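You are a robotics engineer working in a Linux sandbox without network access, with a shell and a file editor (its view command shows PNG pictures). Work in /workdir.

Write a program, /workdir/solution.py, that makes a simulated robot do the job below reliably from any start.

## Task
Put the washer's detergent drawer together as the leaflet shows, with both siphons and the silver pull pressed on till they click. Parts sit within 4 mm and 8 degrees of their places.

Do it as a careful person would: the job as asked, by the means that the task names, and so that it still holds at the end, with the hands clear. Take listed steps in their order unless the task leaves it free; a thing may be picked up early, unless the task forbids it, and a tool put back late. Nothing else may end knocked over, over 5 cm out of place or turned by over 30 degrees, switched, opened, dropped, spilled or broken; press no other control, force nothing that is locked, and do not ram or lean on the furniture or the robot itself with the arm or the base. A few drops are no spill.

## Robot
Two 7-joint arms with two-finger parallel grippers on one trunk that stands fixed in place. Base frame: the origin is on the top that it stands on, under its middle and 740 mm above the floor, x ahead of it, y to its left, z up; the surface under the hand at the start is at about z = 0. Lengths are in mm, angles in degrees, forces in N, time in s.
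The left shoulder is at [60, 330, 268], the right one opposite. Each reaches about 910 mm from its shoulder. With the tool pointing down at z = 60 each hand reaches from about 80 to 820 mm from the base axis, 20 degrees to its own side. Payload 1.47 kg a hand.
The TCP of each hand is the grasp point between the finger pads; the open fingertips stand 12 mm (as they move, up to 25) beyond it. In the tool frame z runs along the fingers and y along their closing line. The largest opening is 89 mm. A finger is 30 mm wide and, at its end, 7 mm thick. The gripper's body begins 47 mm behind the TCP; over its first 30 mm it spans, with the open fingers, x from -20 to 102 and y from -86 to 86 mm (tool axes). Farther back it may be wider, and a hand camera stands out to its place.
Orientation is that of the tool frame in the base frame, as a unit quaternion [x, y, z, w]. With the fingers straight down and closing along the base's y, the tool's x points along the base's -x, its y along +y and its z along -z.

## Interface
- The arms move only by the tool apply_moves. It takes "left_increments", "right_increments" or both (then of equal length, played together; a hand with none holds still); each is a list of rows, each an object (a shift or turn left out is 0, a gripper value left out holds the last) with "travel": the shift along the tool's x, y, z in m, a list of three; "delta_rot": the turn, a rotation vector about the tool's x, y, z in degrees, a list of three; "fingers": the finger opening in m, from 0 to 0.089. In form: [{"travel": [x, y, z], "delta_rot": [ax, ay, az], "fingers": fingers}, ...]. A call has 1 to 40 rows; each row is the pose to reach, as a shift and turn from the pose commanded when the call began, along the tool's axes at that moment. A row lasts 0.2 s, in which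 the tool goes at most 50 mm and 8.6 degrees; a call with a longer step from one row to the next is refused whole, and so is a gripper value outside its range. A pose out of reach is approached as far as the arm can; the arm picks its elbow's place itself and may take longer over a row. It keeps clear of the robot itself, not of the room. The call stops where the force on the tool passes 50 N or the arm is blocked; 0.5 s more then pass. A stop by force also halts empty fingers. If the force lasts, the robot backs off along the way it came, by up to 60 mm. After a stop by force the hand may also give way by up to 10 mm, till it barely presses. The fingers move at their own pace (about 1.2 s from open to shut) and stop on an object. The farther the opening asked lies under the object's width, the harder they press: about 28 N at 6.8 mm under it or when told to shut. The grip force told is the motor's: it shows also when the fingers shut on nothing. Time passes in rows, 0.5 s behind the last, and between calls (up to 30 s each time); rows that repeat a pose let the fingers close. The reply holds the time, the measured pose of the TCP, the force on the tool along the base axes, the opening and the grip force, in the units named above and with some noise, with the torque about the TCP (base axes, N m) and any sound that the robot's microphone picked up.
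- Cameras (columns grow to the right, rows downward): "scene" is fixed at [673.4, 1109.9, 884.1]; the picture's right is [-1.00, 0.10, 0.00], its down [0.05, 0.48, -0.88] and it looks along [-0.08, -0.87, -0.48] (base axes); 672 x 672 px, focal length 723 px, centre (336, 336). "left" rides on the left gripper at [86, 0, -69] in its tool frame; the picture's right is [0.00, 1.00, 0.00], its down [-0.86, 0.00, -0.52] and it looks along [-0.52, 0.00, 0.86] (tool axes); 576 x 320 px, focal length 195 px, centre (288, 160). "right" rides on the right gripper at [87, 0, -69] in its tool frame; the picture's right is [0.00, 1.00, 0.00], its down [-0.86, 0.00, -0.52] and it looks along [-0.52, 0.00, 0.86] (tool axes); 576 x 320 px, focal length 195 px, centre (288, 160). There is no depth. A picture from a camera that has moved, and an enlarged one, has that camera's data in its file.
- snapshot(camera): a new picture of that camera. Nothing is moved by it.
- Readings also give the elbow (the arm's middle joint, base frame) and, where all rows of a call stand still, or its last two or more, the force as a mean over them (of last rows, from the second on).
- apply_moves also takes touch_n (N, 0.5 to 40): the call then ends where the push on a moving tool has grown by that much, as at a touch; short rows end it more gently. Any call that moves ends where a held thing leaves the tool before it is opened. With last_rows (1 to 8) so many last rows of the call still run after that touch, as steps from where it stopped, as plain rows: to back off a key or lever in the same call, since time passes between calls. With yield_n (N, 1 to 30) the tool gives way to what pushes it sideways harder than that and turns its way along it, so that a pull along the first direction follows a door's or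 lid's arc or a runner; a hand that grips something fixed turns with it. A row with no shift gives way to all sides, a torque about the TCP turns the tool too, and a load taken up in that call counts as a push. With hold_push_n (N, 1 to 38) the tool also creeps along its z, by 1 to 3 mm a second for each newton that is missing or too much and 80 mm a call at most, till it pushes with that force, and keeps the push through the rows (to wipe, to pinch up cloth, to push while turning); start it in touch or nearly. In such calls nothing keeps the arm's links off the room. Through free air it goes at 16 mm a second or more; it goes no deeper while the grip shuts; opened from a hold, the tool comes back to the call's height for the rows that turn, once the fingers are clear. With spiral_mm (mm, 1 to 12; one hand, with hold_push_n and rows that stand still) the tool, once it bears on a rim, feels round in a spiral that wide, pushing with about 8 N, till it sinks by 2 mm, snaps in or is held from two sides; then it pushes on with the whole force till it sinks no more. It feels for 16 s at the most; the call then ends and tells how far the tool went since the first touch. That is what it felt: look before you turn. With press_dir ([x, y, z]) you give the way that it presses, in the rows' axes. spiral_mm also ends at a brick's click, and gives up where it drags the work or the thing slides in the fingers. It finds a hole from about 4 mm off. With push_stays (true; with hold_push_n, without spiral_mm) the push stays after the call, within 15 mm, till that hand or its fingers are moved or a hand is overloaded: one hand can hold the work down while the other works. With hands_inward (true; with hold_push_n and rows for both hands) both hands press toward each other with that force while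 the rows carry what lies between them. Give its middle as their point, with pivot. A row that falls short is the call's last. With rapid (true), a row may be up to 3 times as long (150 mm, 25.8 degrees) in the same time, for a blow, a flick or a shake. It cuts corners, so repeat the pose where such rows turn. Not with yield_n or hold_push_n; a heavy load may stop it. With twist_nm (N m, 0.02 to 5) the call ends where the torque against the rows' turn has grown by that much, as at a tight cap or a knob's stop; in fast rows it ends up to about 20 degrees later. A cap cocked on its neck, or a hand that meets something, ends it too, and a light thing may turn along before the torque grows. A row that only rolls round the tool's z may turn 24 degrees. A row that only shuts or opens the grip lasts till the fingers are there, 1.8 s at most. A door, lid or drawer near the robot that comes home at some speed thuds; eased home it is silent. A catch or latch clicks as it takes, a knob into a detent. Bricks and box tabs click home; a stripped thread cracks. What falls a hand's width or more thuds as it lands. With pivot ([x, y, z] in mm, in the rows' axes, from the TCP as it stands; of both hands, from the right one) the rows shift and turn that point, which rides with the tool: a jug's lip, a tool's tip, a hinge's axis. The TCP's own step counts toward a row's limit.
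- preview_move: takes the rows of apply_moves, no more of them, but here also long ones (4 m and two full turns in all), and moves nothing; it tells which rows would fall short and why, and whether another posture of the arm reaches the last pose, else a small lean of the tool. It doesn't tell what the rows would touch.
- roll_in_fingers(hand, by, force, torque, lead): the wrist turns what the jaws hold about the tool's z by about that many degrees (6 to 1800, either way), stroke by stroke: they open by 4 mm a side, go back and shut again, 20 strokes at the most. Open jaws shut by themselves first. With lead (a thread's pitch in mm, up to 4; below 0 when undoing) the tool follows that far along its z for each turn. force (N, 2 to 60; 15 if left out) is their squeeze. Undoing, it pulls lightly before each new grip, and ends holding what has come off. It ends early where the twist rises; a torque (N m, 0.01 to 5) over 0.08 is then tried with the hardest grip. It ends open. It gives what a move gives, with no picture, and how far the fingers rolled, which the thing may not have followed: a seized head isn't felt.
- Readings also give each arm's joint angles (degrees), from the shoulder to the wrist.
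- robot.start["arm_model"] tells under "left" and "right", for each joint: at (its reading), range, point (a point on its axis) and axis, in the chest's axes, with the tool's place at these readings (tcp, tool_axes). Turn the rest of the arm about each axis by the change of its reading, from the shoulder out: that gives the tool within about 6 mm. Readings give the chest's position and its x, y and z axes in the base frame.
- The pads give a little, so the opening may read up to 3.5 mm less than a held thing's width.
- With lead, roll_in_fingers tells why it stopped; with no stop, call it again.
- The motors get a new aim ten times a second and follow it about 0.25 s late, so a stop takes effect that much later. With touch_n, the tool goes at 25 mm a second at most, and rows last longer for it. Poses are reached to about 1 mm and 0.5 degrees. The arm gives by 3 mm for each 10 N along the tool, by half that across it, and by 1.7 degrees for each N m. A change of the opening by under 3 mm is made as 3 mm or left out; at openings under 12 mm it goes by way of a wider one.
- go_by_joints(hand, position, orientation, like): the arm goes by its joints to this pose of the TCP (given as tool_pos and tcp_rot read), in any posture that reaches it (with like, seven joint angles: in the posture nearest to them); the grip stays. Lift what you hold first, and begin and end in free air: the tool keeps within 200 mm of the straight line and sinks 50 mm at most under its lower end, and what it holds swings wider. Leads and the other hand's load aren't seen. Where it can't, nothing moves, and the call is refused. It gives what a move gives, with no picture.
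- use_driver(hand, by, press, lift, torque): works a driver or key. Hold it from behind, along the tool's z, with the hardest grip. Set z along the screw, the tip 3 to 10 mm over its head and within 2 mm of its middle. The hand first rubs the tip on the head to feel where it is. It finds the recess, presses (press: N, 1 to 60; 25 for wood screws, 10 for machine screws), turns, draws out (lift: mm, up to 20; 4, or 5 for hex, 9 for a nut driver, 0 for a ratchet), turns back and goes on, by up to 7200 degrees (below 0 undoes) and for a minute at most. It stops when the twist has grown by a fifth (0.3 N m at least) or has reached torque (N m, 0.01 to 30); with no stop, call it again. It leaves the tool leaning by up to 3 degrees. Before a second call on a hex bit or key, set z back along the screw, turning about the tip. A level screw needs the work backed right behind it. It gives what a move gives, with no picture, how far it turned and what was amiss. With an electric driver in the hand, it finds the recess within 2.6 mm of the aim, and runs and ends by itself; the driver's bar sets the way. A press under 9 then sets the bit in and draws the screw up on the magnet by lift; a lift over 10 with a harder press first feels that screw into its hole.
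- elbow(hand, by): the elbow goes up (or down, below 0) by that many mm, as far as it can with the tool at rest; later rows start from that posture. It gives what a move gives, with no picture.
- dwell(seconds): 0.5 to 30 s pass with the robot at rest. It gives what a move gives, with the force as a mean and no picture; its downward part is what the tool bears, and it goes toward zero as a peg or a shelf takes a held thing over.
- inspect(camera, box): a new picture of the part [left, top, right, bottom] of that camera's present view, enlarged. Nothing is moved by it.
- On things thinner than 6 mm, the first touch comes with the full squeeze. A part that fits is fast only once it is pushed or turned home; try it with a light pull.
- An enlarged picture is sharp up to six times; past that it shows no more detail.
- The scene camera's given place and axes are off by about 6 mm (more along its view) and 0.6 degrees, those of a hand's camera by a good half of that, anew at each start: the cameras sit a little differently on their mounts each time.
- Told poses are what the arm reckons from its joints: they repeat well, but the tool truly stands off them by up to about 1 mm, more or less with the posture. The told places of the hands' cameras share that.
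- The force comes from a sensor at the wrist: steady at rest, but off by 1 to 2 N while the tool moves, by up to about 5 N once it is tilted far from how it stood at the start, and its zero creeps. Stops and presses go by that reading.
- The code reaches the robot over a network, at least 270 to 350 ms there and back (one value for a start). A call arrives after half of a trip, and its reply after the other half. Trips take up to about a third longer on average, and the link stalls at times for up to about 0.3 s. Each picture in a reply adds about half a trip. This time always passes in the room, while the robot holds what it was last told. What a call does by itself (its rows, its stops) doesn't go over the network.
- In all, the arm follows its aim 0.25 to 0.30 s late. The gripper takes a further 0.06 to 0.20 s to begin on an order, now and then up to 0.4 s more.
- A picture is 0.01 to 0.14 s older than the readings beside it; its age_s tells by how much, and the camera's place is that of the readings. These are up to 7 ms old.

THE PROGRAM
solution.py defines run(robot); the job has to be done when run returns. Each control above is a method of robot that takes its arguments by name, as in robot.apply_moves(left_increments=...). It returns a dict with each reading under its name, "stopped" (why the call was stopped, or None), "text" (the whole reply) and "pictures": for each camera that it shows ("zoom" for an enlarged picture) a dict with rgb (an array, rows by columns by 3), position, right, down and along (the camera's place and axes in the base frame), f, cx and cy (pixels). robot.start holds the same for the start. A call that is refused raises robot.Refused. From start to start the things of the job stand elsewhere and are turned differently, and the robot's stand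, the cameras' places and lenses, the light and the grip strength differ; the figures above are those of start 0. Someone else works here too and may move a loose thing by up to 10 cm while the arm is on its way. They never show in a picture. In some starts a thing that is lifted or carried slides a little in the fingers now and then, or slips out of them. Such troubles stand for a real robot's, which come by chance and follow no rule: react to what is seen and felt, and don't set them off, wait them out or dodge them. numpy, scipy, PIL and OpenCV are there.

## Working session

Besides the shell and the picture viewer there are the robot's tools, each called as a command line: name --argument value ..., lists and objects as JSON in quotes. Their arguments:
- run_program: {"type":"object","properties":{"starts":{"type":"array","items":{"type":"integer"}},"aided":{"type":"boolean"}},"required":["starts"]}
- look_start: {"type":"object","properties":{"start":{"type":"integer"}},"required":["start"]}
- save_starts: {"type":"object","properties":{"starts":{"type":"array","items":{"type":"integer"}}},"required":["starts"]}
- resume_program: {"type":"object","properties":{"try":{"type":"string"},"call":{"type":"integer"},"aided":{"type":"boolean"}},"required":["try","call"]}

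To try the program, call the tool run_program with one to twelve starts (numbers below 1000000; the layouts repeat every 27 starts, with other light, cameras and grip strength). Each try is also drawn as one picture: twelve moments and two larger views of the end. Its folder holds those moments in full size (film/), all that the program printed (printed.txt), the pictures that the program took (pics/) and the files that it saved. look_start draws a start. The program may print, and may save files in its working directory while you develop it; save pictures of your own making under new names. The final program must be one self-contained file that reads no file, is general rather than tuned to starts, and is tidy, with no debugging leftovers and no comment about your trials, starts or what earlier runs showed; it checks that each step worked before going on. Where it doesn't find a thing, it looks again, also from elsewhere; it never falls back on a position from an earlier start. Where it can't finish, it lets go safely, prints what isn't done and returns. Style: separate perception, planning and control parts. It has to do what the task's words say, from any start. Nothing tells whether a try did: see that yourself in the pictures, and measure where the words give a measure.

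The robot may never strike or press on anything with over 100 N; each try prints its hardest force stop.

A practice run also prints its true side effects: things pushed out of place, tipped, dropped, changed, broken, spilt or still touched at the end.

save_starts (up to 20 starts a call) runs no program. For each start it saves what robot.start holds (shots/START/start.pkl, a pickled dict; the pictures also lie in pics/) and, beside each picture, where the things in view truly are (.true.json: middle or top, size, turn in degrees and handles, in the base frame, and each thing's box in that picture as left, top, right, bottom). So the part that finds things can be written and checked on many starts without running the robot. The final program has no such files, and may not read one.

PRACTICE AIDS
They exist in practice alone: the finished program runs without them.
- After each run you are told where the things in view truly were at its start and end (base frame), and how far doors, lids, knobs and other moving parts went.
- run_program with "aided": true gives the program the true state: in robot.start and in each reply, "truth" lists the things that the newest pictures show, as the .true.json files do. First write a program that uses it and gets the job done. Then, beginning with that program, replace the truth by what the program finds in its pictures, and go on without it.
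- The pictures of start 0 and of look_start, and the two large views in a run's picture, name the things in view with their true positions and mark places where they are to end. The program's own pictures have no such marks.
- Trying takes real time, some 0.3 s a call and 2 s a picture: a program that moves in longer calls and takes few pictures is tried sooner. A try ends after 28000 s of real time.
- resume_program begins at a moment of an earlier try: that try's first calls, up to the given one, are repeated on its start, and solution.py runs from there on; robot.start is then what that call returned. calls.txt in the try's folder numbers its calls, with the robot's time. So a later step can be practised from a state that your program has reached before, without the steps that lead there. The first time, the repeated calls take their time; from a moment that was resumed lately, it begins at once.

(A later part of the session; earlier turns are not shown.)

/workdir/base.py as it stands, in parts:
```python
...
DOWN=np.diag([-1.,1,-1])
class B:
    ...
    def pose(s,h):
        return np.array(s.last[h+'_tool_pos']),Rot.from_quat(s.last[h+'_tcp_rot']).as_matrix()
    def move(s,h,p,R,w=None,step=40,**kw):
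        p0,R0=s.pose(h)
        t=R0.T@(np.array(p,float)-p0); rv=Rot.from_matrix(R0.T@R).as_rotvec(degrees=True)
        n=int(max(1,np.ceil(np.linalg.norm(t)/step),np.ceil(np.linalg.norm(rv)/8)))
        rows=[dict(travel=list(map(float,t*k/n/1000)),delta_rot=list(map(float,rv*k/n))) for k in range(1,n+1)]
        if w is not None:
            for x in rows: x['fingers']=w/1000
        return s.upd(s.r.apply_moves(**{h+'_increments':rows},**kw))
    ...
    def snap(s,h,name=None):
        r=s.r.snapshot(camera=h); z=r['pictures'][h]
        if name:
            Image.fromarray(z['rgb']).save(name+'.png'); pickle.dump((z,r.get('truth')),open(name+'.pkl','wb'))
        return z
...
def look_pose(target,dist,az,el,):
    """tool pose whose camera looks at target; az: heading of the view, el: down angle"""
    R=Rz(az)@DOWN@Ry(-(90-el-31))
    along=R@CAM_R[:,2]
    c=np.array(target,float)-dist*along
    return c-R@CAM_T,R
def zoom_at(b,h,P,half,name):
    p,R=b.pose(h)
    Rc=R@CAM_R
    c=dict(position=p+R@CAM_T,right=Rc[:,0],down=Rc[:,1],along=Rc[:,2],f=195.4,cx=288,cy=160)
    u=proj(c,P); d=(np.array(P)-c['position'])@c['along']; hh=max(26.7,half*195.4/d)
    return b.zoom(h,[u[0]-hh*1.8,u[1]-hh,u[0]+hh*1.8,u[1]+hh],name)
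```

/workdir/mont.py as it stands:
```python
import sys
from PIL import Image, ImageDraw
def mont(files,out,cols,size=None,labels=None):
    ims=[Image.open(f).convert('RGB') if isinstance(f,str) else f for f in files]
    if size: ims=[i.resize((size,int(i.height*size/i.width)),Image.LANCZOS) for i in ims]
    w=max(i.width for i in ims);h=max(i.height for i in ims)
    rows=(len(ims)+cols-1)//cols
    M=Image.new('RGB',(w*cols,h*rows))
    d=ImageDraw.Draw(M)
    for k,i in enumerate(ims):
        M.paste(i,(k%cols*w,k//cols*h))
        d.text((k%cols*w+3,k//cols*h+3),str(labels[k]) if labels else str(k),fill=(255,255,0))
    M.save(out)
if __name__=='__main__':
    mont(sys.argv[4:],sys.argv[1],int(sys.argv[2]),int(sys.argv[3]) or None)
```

View /workdir/pics/m.png

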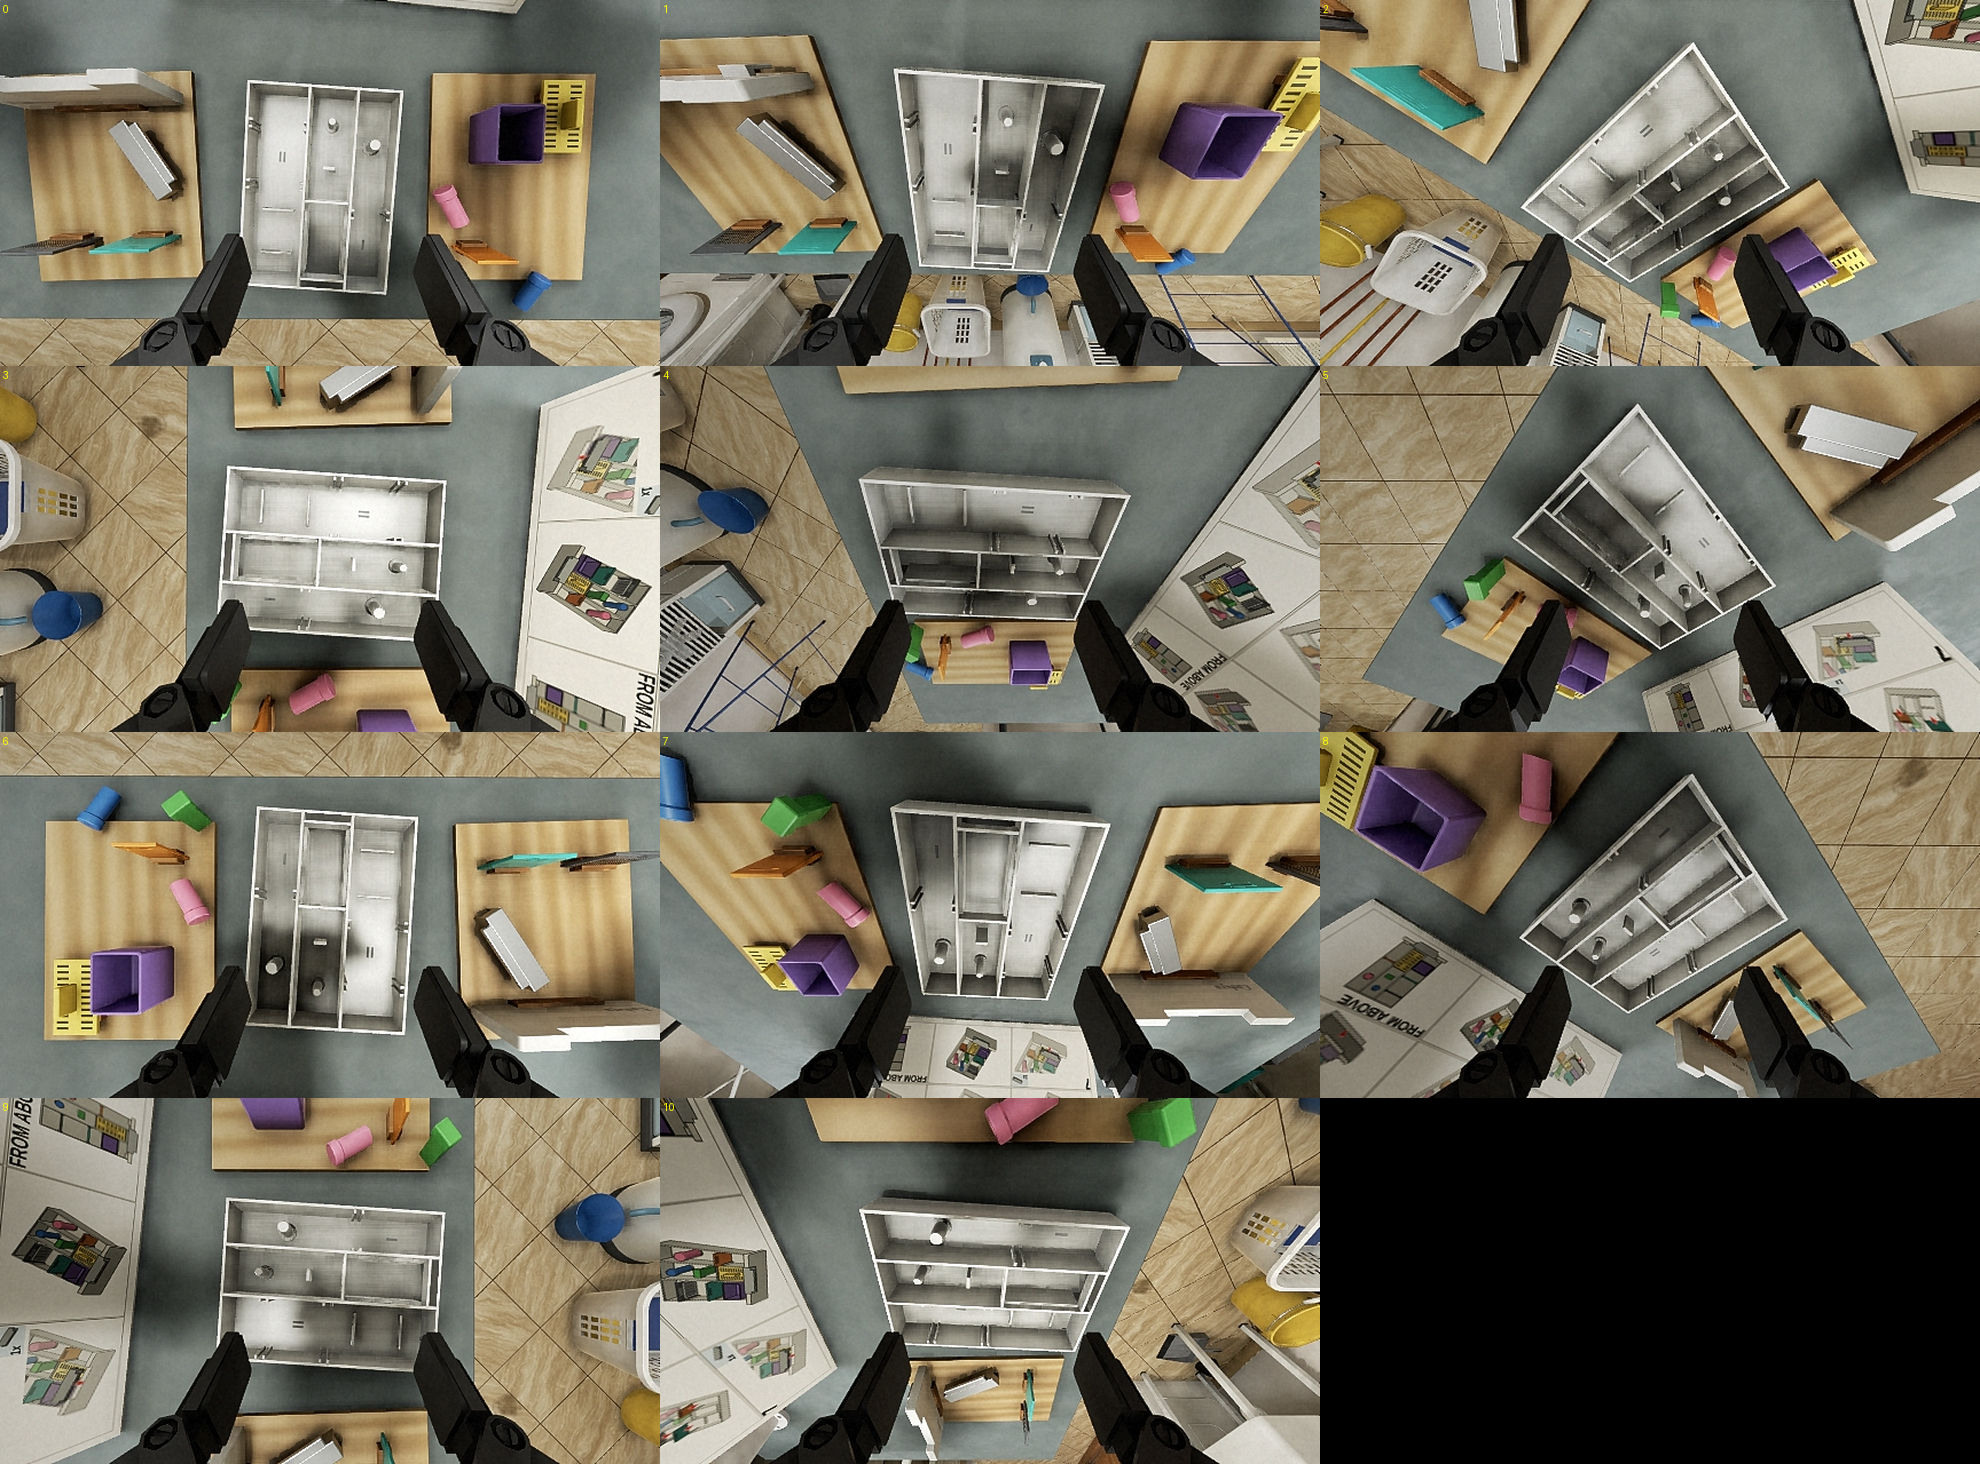

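```bash
cd /workdir; d=runs/008_start1; python3 - <<E
from mont import *
import glob
mont(sorted(glob.glob('$d/s0[3]_?.png'))+sorted(glob.glob('$d/s0[7]_?.png')),'pics/m.png',2,900)
E
```

```text
(no output)
```

View /workdir/pics/m.png

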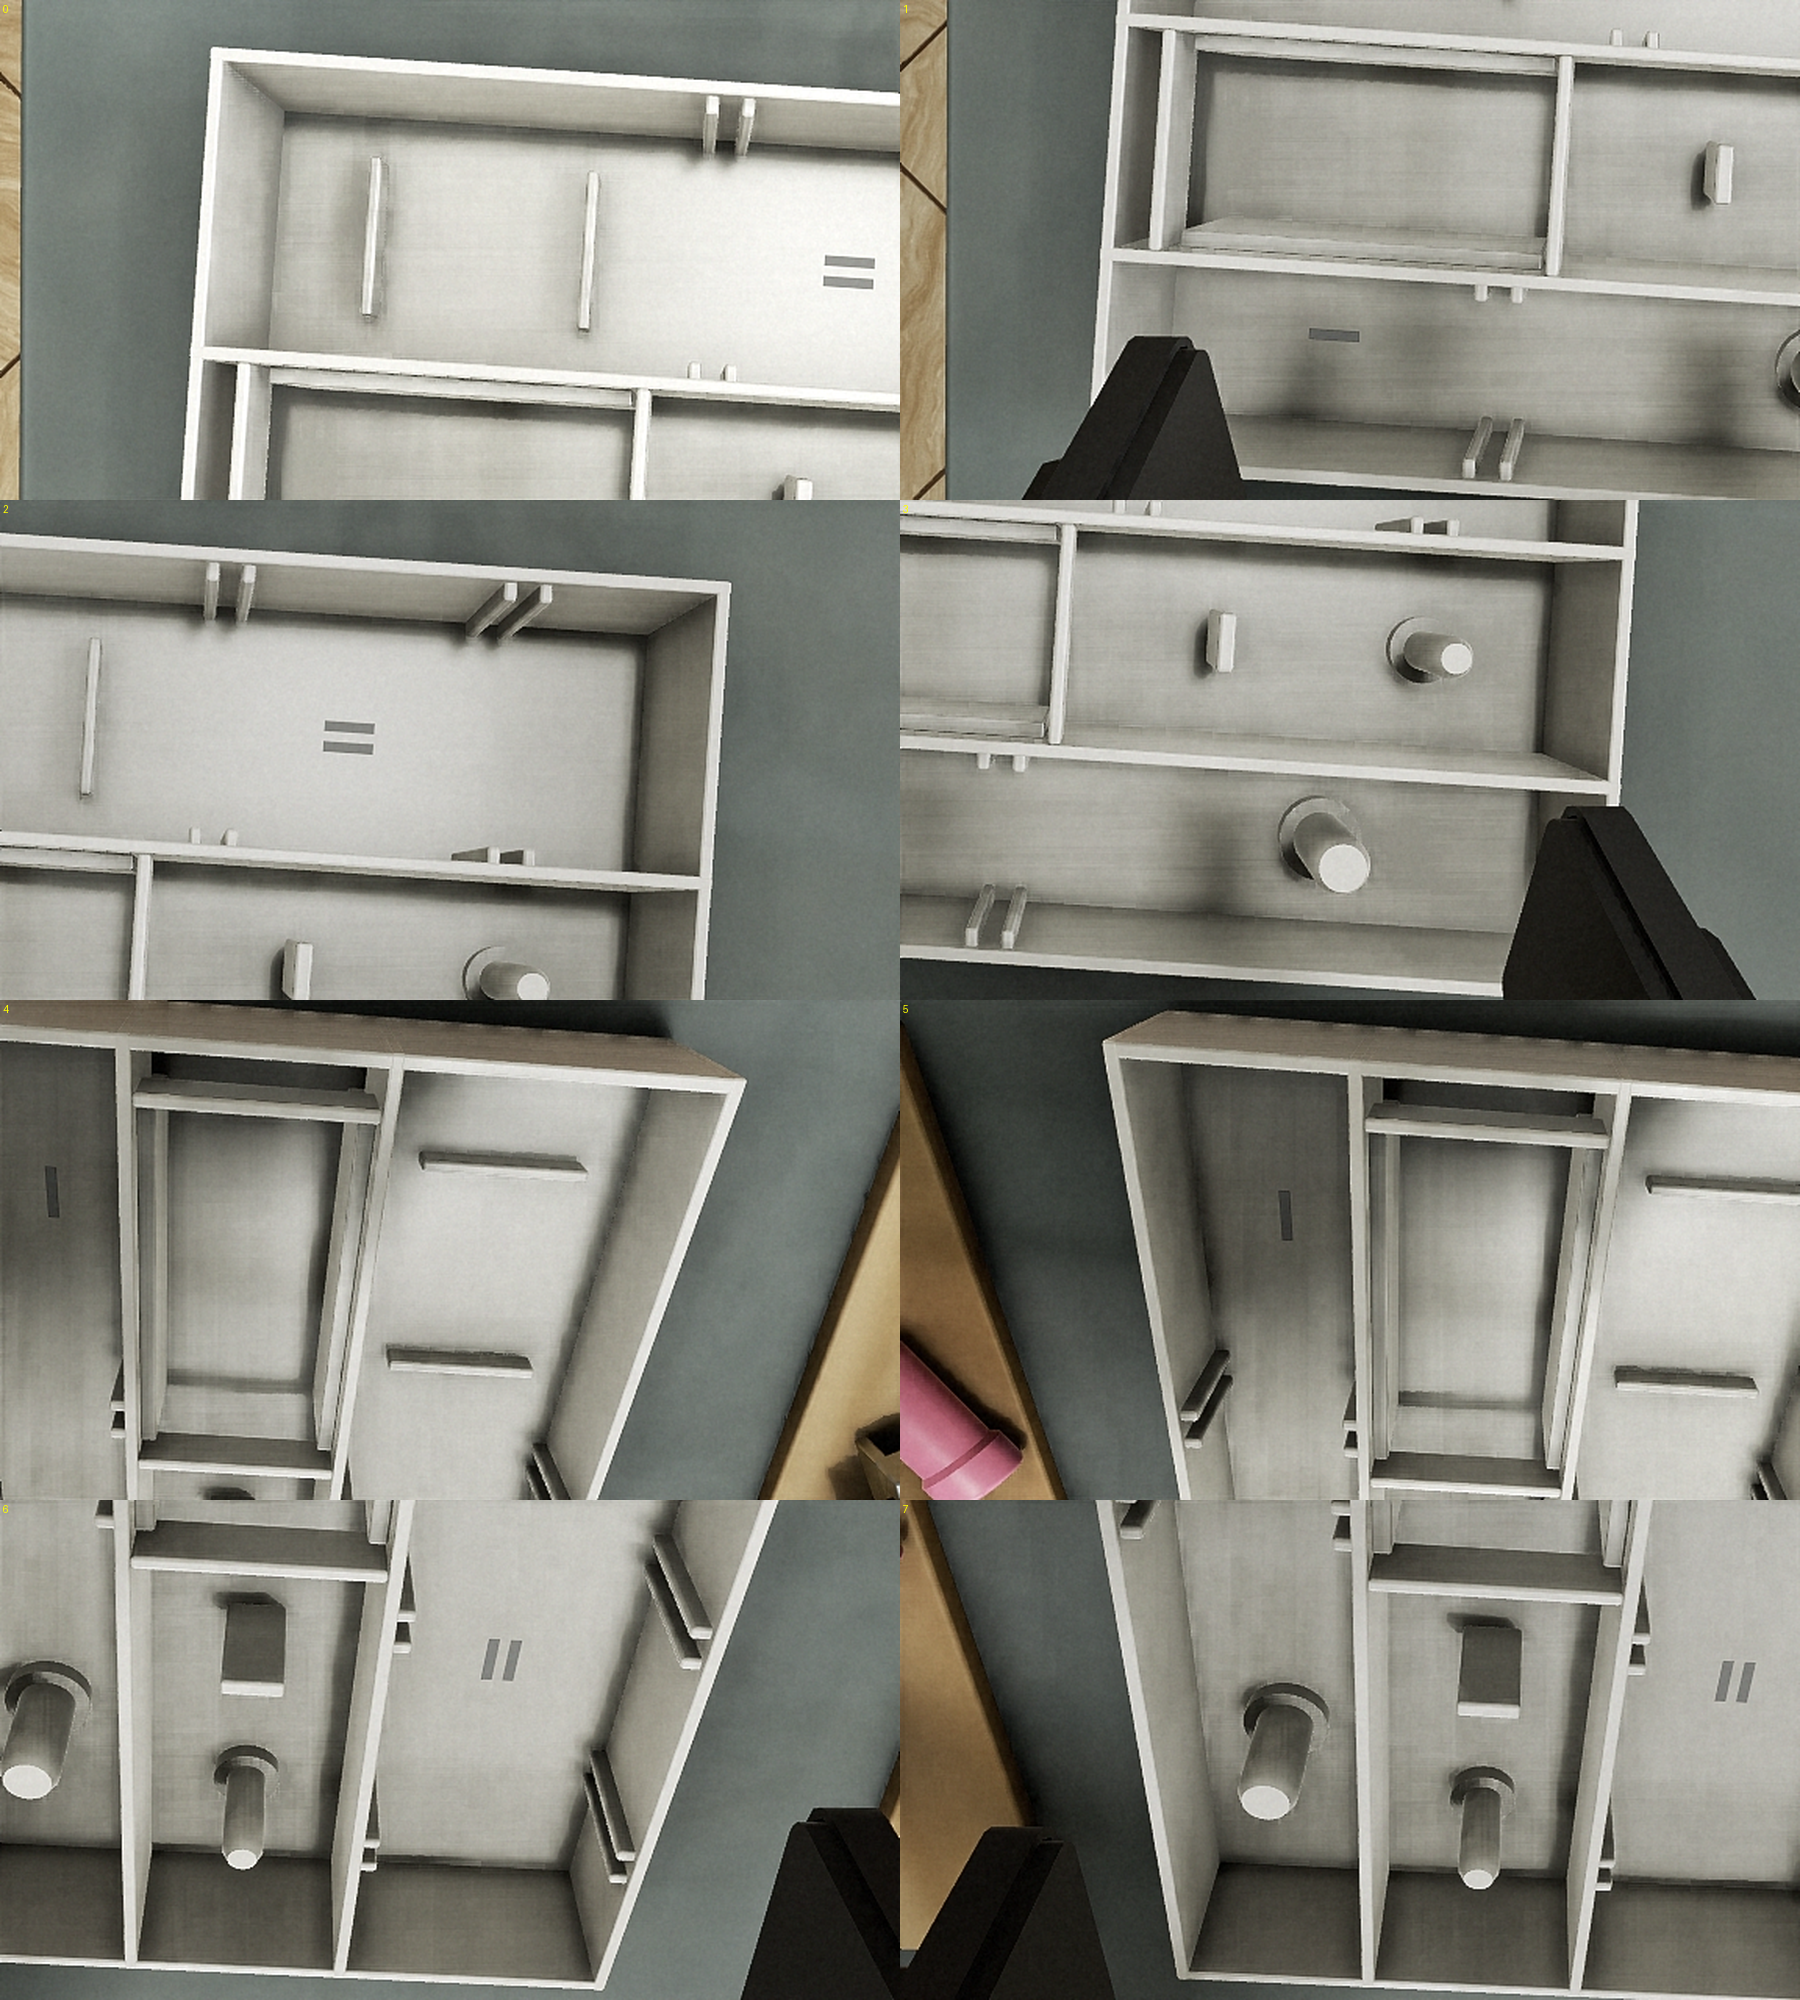

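```bash
cd /workdir; cat base.py > solution.py; cat >> solution.py <<'E'
def run(robot):
    b=B(robot)
    T={t['name']:t for t in robot.start['truth']}
    b.move('right',[400,-350,330],DOWN)
    b.move('left',[480,300,330],DOWN)
    S=np.array(T['detergent drawer shell']['centre'])
    for h,names,cen,azs in (('left',['blue siphon','pink siphon','release catch','orange flap','gel cup','slotted cover'],T['insert board']['centre'],((0,90),(0,55),(60,55),(120,55),(180,90),(180,50),(240,50),(270,90),(290,50))),
                    ('right',['teal flap','dark sieve','drawer front panel','silver drawer pull'],T['panel board']['centre'],((0,90),(0,55),(60,50),(90,90),(120,50),(180,90),(180,50),(240,55),(290,60)))):
        for k,(az,el) in enumerate(azs):
            p,R=look_pose(np.array(cen)+[20,0,0],290,az,el)
            r=b.move(h,p,R)
            if 'reach' in r['text']: print(az,el,[l for l in r['text'].split('\n') if 'reach' in l])
            b.snap(h,f'v{h}{k:02d}')
            zoom_at(b,h,S,130,f'shell{h}_{k}')
            for n in names:
                zoom_at(b,h,T[n]['centre'],max(T[n]['size'])*.45,n.replace(' ','')+f'_{k}')
        p,R=b.pose(h)
        b.move(h,[450,400 if h=='left' else -400,330],R)
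E
```

```text
(no output)
```

run_program --starts '[1,2]' --aided true

```text
start 1: the program ran to its end; ended at 126 s after 148 calls; force stops 0; side effects: none; picture: runs/009_start1/film.png
truly, at the start (base frame, mm): detergent drawer shell middle [542.0, 7.0, 20.0], turned 86.0 degrees; teal flap middle [604.0, -199.0, 35.0], turned 92.0 degrees; dark sieve middle [607.0, -299.0, 35.0], turned 92.0 degrees; orange flap middle [615.0, 195.0, 35.0], turned 90.0 degrees; gel cup middle [481.0, 216.0, 32.0], turned -180.0 degrees; slotted cover middle [455.0, 295.0, 27.0], turned 90.0 degrees; release catch middle [657.0, 159.0, 32.0], turned -53.0 degrees; drawer front panel middle [432.0, -255.0, 43.0], turned 92.0 degrees; blue siphon middle [671.0, 273.0, 14.0], turned -55.0 degrees; pink siphon middle [562.0, 166.0, 20.0], turned -49.0 degrees; silver drawer pull middle [507.0, -195.0, 19.0], turned -147.0 degrees; insert board middle [530.0, 245.0, 11.0], turned 90.0 degrees; detergent drawer leaflet middle [212.0, 45.0, 133.0], turned 85.0 degrees; panel board middle [531.0, -252.0, 11.0], turned 92.0 degrees
truly, at the end (base frame, mm): detergent drawer shell middle [542.0, 7.0, 20.0], turned 86.0 degrees; teal flap middle [604.0, -199.0, 35.0], turned 92.0 degrees; dark sieve middle [607.0, -299.0, 35.0], turned 92.0 degrees; orange flap middle [615.0, 195.0, 35.0], turned 90.0 degrees; gel cup middle [481.0, 216.0, 32.0], turned -180.0 degrees; slotted cover middle [455.0, 295.0, 27.0], turned 90.0 degrees; release catch middle [657.0, 159.0, 32.0], turned -53.0 degrees; drawer front panel middle [432.0, -255.0, 43.0], turned 92.0 degrees; blue siphon middle [671.0, 273.0, 14.0], turned -55.0 degrees; pink siphon middle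 [562.0, 166.0, 20.0], turned -49.0 degrees; silver drawer pull middle [507.0, -195.0, 19.0], turned -147.0 degrees; panel board middle [531.0, -252.0, 11.0], turned 92.0 degrees; insert board middle [530.0, 245.0, 11.0], turned 90.0 degrees
60 50 ['right hand out of reach, approached as far as the arm can: row 7 (row 7: joint 7 at its end (1 is at the shoulder); short by 5.0 mm and 4.0 degrees)']
90 90 ['right hand out of reach, approached as far as the arm can: row 1 (row 1: joint 7 at its end (1 is at the shoulder); short by 12.0 mm and 6.0 degrees)']
120 50 ['right hand out of reach, approached as far as the arm can: row 1 (row 1: joint 7 at its end (1 is at the shoulder); short by 11.0 mm and 8.0 degrees)']
180 90 ['right hand out of reach, approached as far as the arm can: row 1 (row 1: joint 2, 7 at its end (1 is at the shoulder); short by 3.0 mm and 8.0 degrees)']
180 50 ['right hand out of reach, approached as far as the arm can: row 1 (row 1: joint 2, 7 at its end (1 is at the shoulder); short by 9.0 mm and 7.0 degrees)']

start 2: the program ran to its end; ended at 131 s after 148 calls; force stops 0; side effects: none; picture: runs/009_start2/film.png
truly, at the start (base frame, mm): detergent drawer shell middle [547.0, 29.0, 20.0], turned 109.0 degrees; teal flap middle [605.0, -170.0, 35.0], turned 90.0 degrees; dark sieve middle [605.0, -270.0, 35.0], turned 90.0 degrees; orange flap middle [615.0, 245.0, 35.0], turned 90.0 degrees; gel cup middle [445.0, 245.0, 32.0], turned 90.0 degrees; slotted cover middle [415.0, 353.0, 24.0], turned -43.0 degrees; release catch middle [699.0, 355.0, 7.0], turned -77.0 degrees; drawer front panel middle [530.0, -221.0, 43.0], turned 91.0 degrees; blue siphon middle [537.0, 279.0, 18.0], turned -112.0 degrees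; pink siphon middle [519.0, 212.0, 19.0], turned -169.0 degrees; silver drawer pull middle [676.0, -265.0, 16.0], turned -95.0 degrees; detergent drawer leaflet middle [218.0, 25.0, 133.0], turned 92.0 degrees; insert board middle [530.0, 295.0, 11.0], turned 90.0 degrees; panel board middle [530.0, -220.0, 11.0], turned 90.0 degrees
truly, at the end (base frame, mm): detergent drawer shell middle [547.0, 29.0, 20.0], turned 109.0 degrees; teal flap middle [605.0, -170.0, 35.0], turned 90.0 degrees; dark sieve middle [605.0, -270.0, 35.0], turned 90.0 degrees; orange flap middle [615.0, 245.0, 35.0], turned 90.0 degrees; gel cup middle [445.0, 245.0, 32.0], turned 90.0 degrees; slotted cover middle [415.0, 353.0, 24.0], turned -43.0 degrees; release catch middle [699.0, 355.0, 7.0], turned -77.0 degrees; drawer front panel middle [530.0, -221.0, 43.0], turned 91.0 degrees; blue siphon middle [537.0, 279.0, 18.0], turned -112.0 degrees; pink siphon middle [519.0, 212.0, 19.0], turned -169.0 degrees; silver drawer pull middle [676.0, -265.0, 16.0], turned -95.0 degrees; insert board middle [530.0, 295.0, 11.0], turned 90.0 degrees; panel board middle [530.0, -220.0, 11.0], turned 90.0 degrees
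60 50 ['right hand out of reach, approached as far as the arm can: row 8 (row 8: joint 7 at its end (1 is at the shoulder); short by 11.0 mm and 8.0 degrees)']
90 90 ['right hand out of reach, approached as far as the arm can: row 1 (row 1: joint 7 at its end (1 is at the shoulder); short by 16.0 mm and 7.0 degrees)']
120 50 ['right hand out of reach, approached as far as the arm can: row 1 (row 1: joint 7 at its end (1 is at the shoulder); short by 11.0 mm and 8.0 degrees)']
180 90 ['right hand out of reach, approached as far as the arm can: row 1 (row 1: joint 7 at its end (1 is at the shoulder); short by 4.0 mm and 8.0 degrees)']
180 50 ['right hand out of reach, approached as far as the arm can: row 1 (row 1: joint 7 at its end (1 is at the shoulder); short by 10.0 mm and 8.0 degrees)']
```

```bash
cd /workdir; ls runs; d=runs/009_start1; python3 - <<E
from mont import *
import glob
mont(sorted(glob.glob('$d/drawerfront*_?.png'))+sorted(glob.glob('$d/silver*_?.png')),'pics/m.png',3,600)
E
```

```text
002_start1
004_start1
005_start1
006_start1
007_start1
008_start1
009_start1
009_start2
```

View /workdir/pics/m.png

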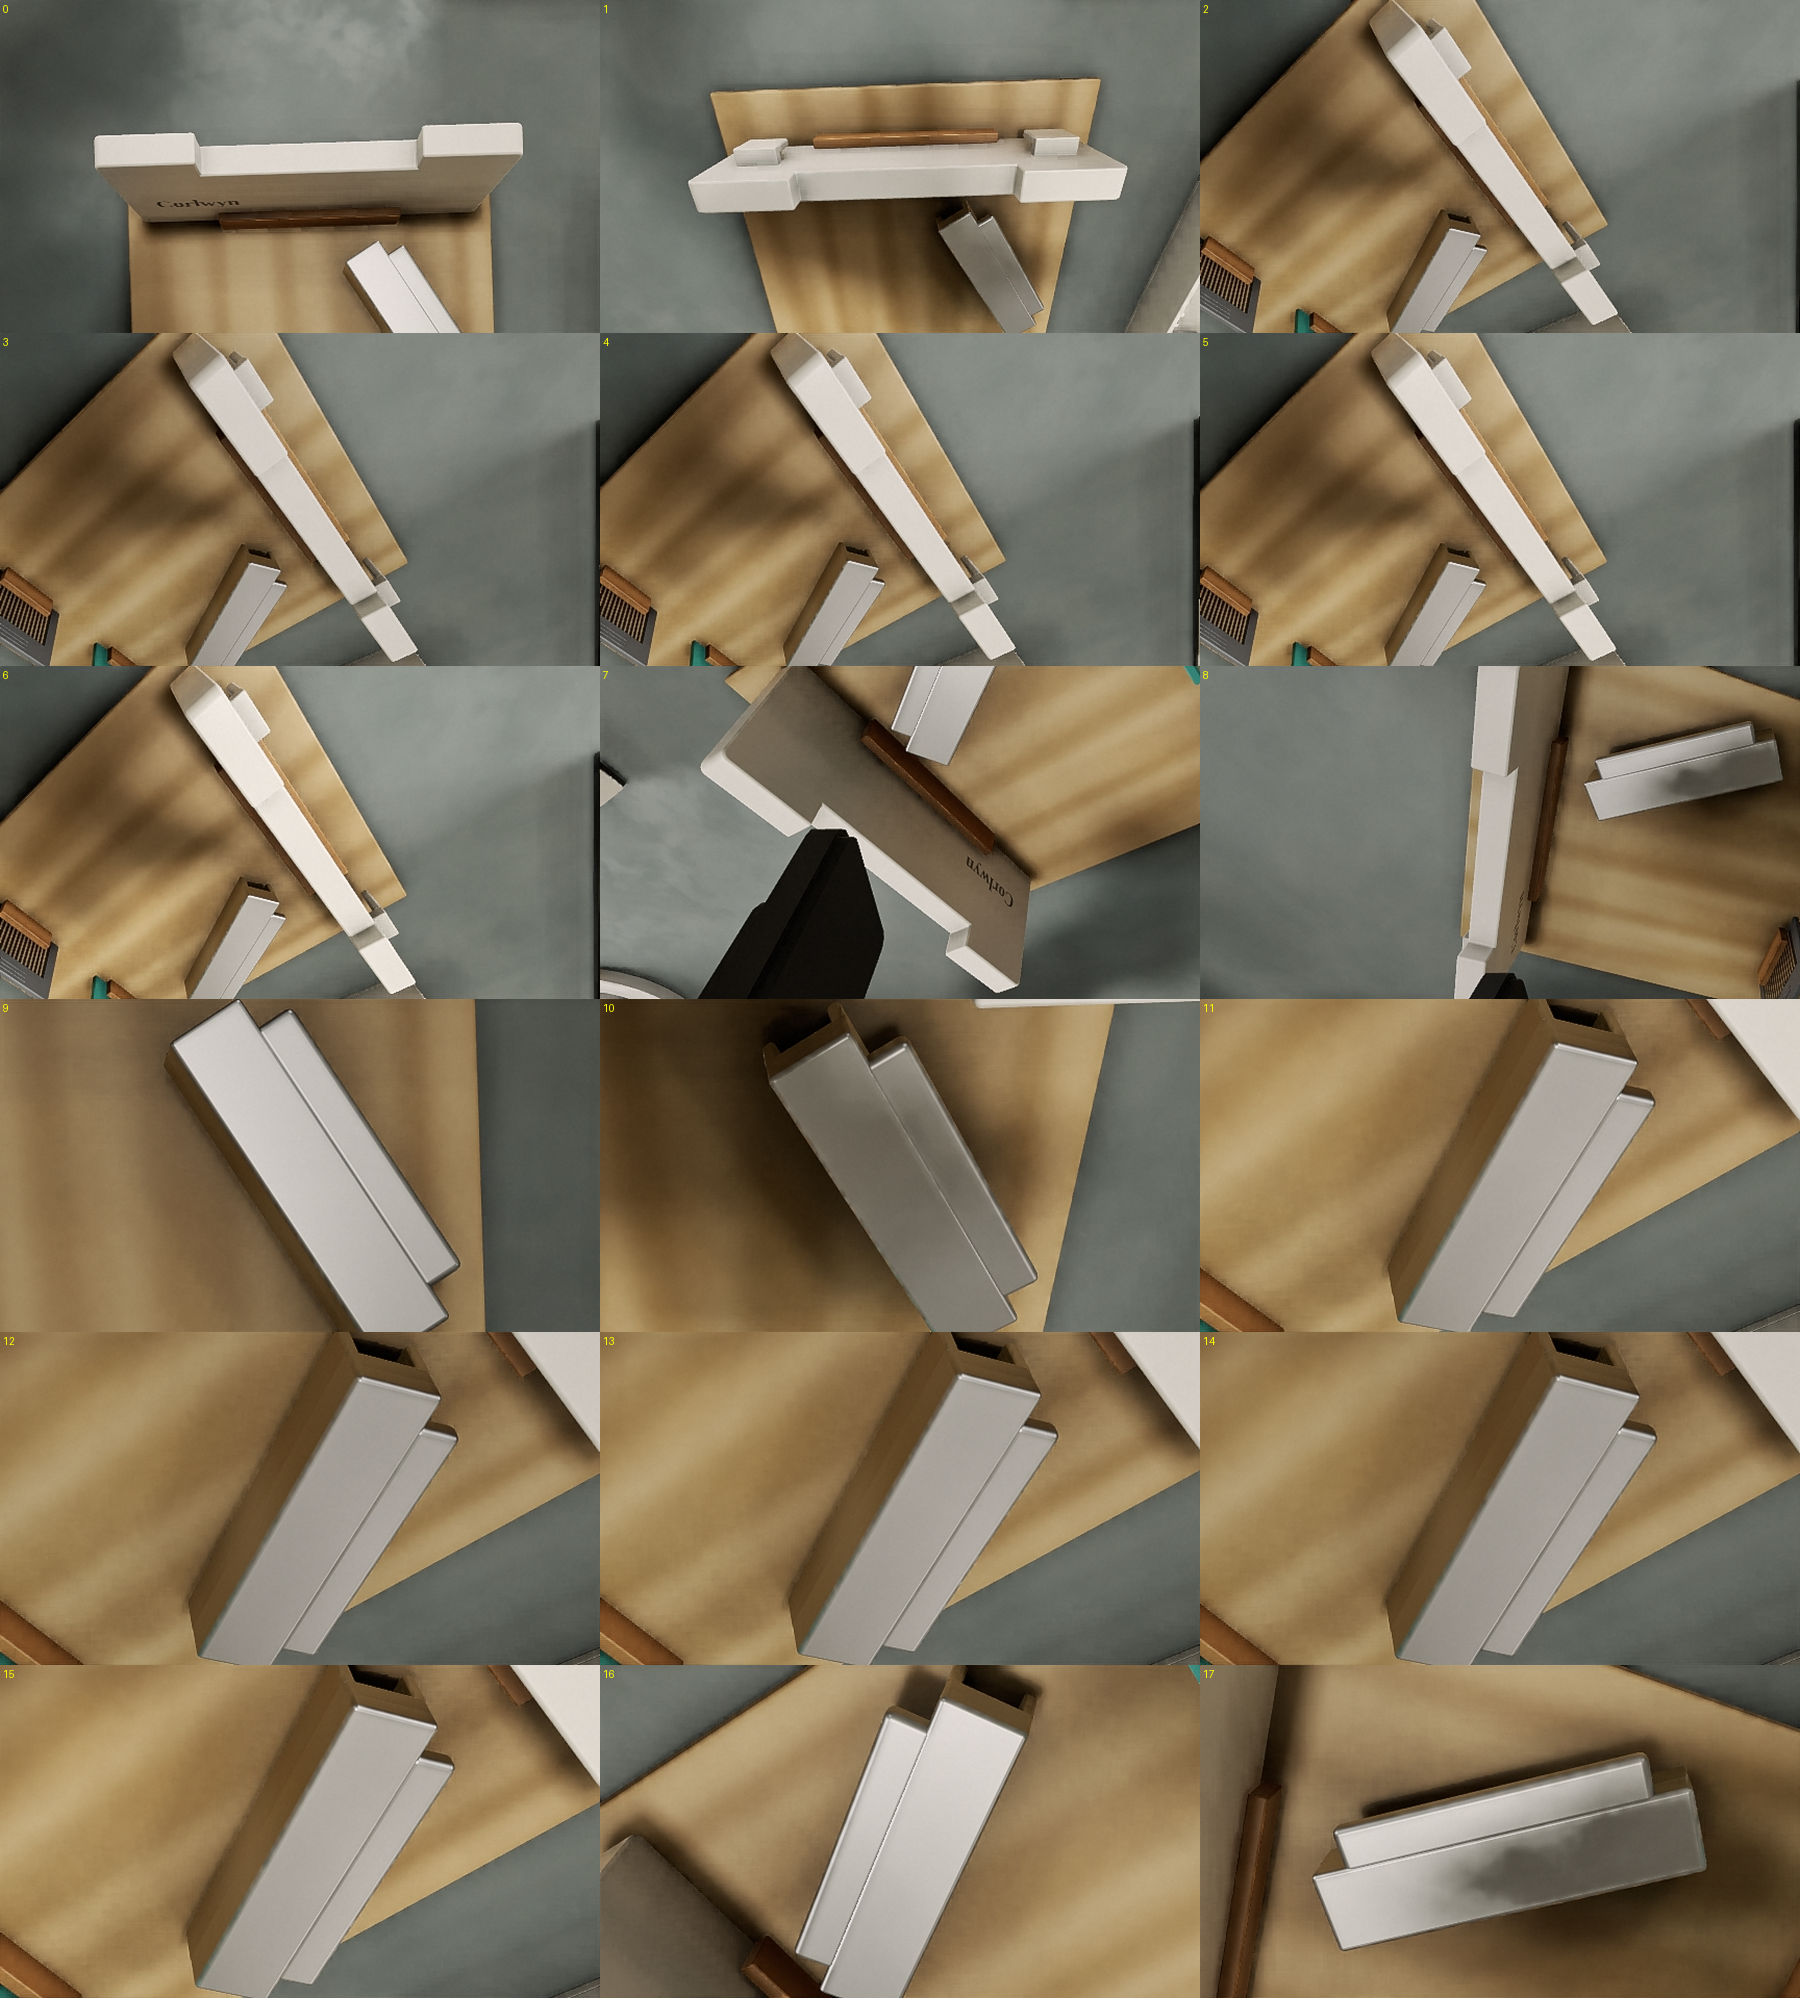

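```bash
cd /workdir; python3 - <<E
from mont import *
import glob
a='runs/009_start1/';b='runs/009_start2/'
def c(f,w=380):
    i=Image.open(f); return i.crop((288-w//2,0,288+w//2,320))
L=[a+'bluesiphon_%d.png'%k for k in (0,3,5,6,8)]+[a+'pinksiphon_%d.png'%k for k in (0,2,3,5,8)]+[a+'releasecatch_%d.png'%k for k in (2,3,4,5,6)]+[b+'releasecatch_%d.png'%k for k in (0,2,3,5,8)]+[a+'gelcup_%d.png'%k for k in (0,2,4,5,8)]+[a+'slottedcover_%d.png'%k for k in (0,1,4,6,8)]
mont([c(f) for f in L],'pics/m.png',5)
E
```

```text
(no output)
```

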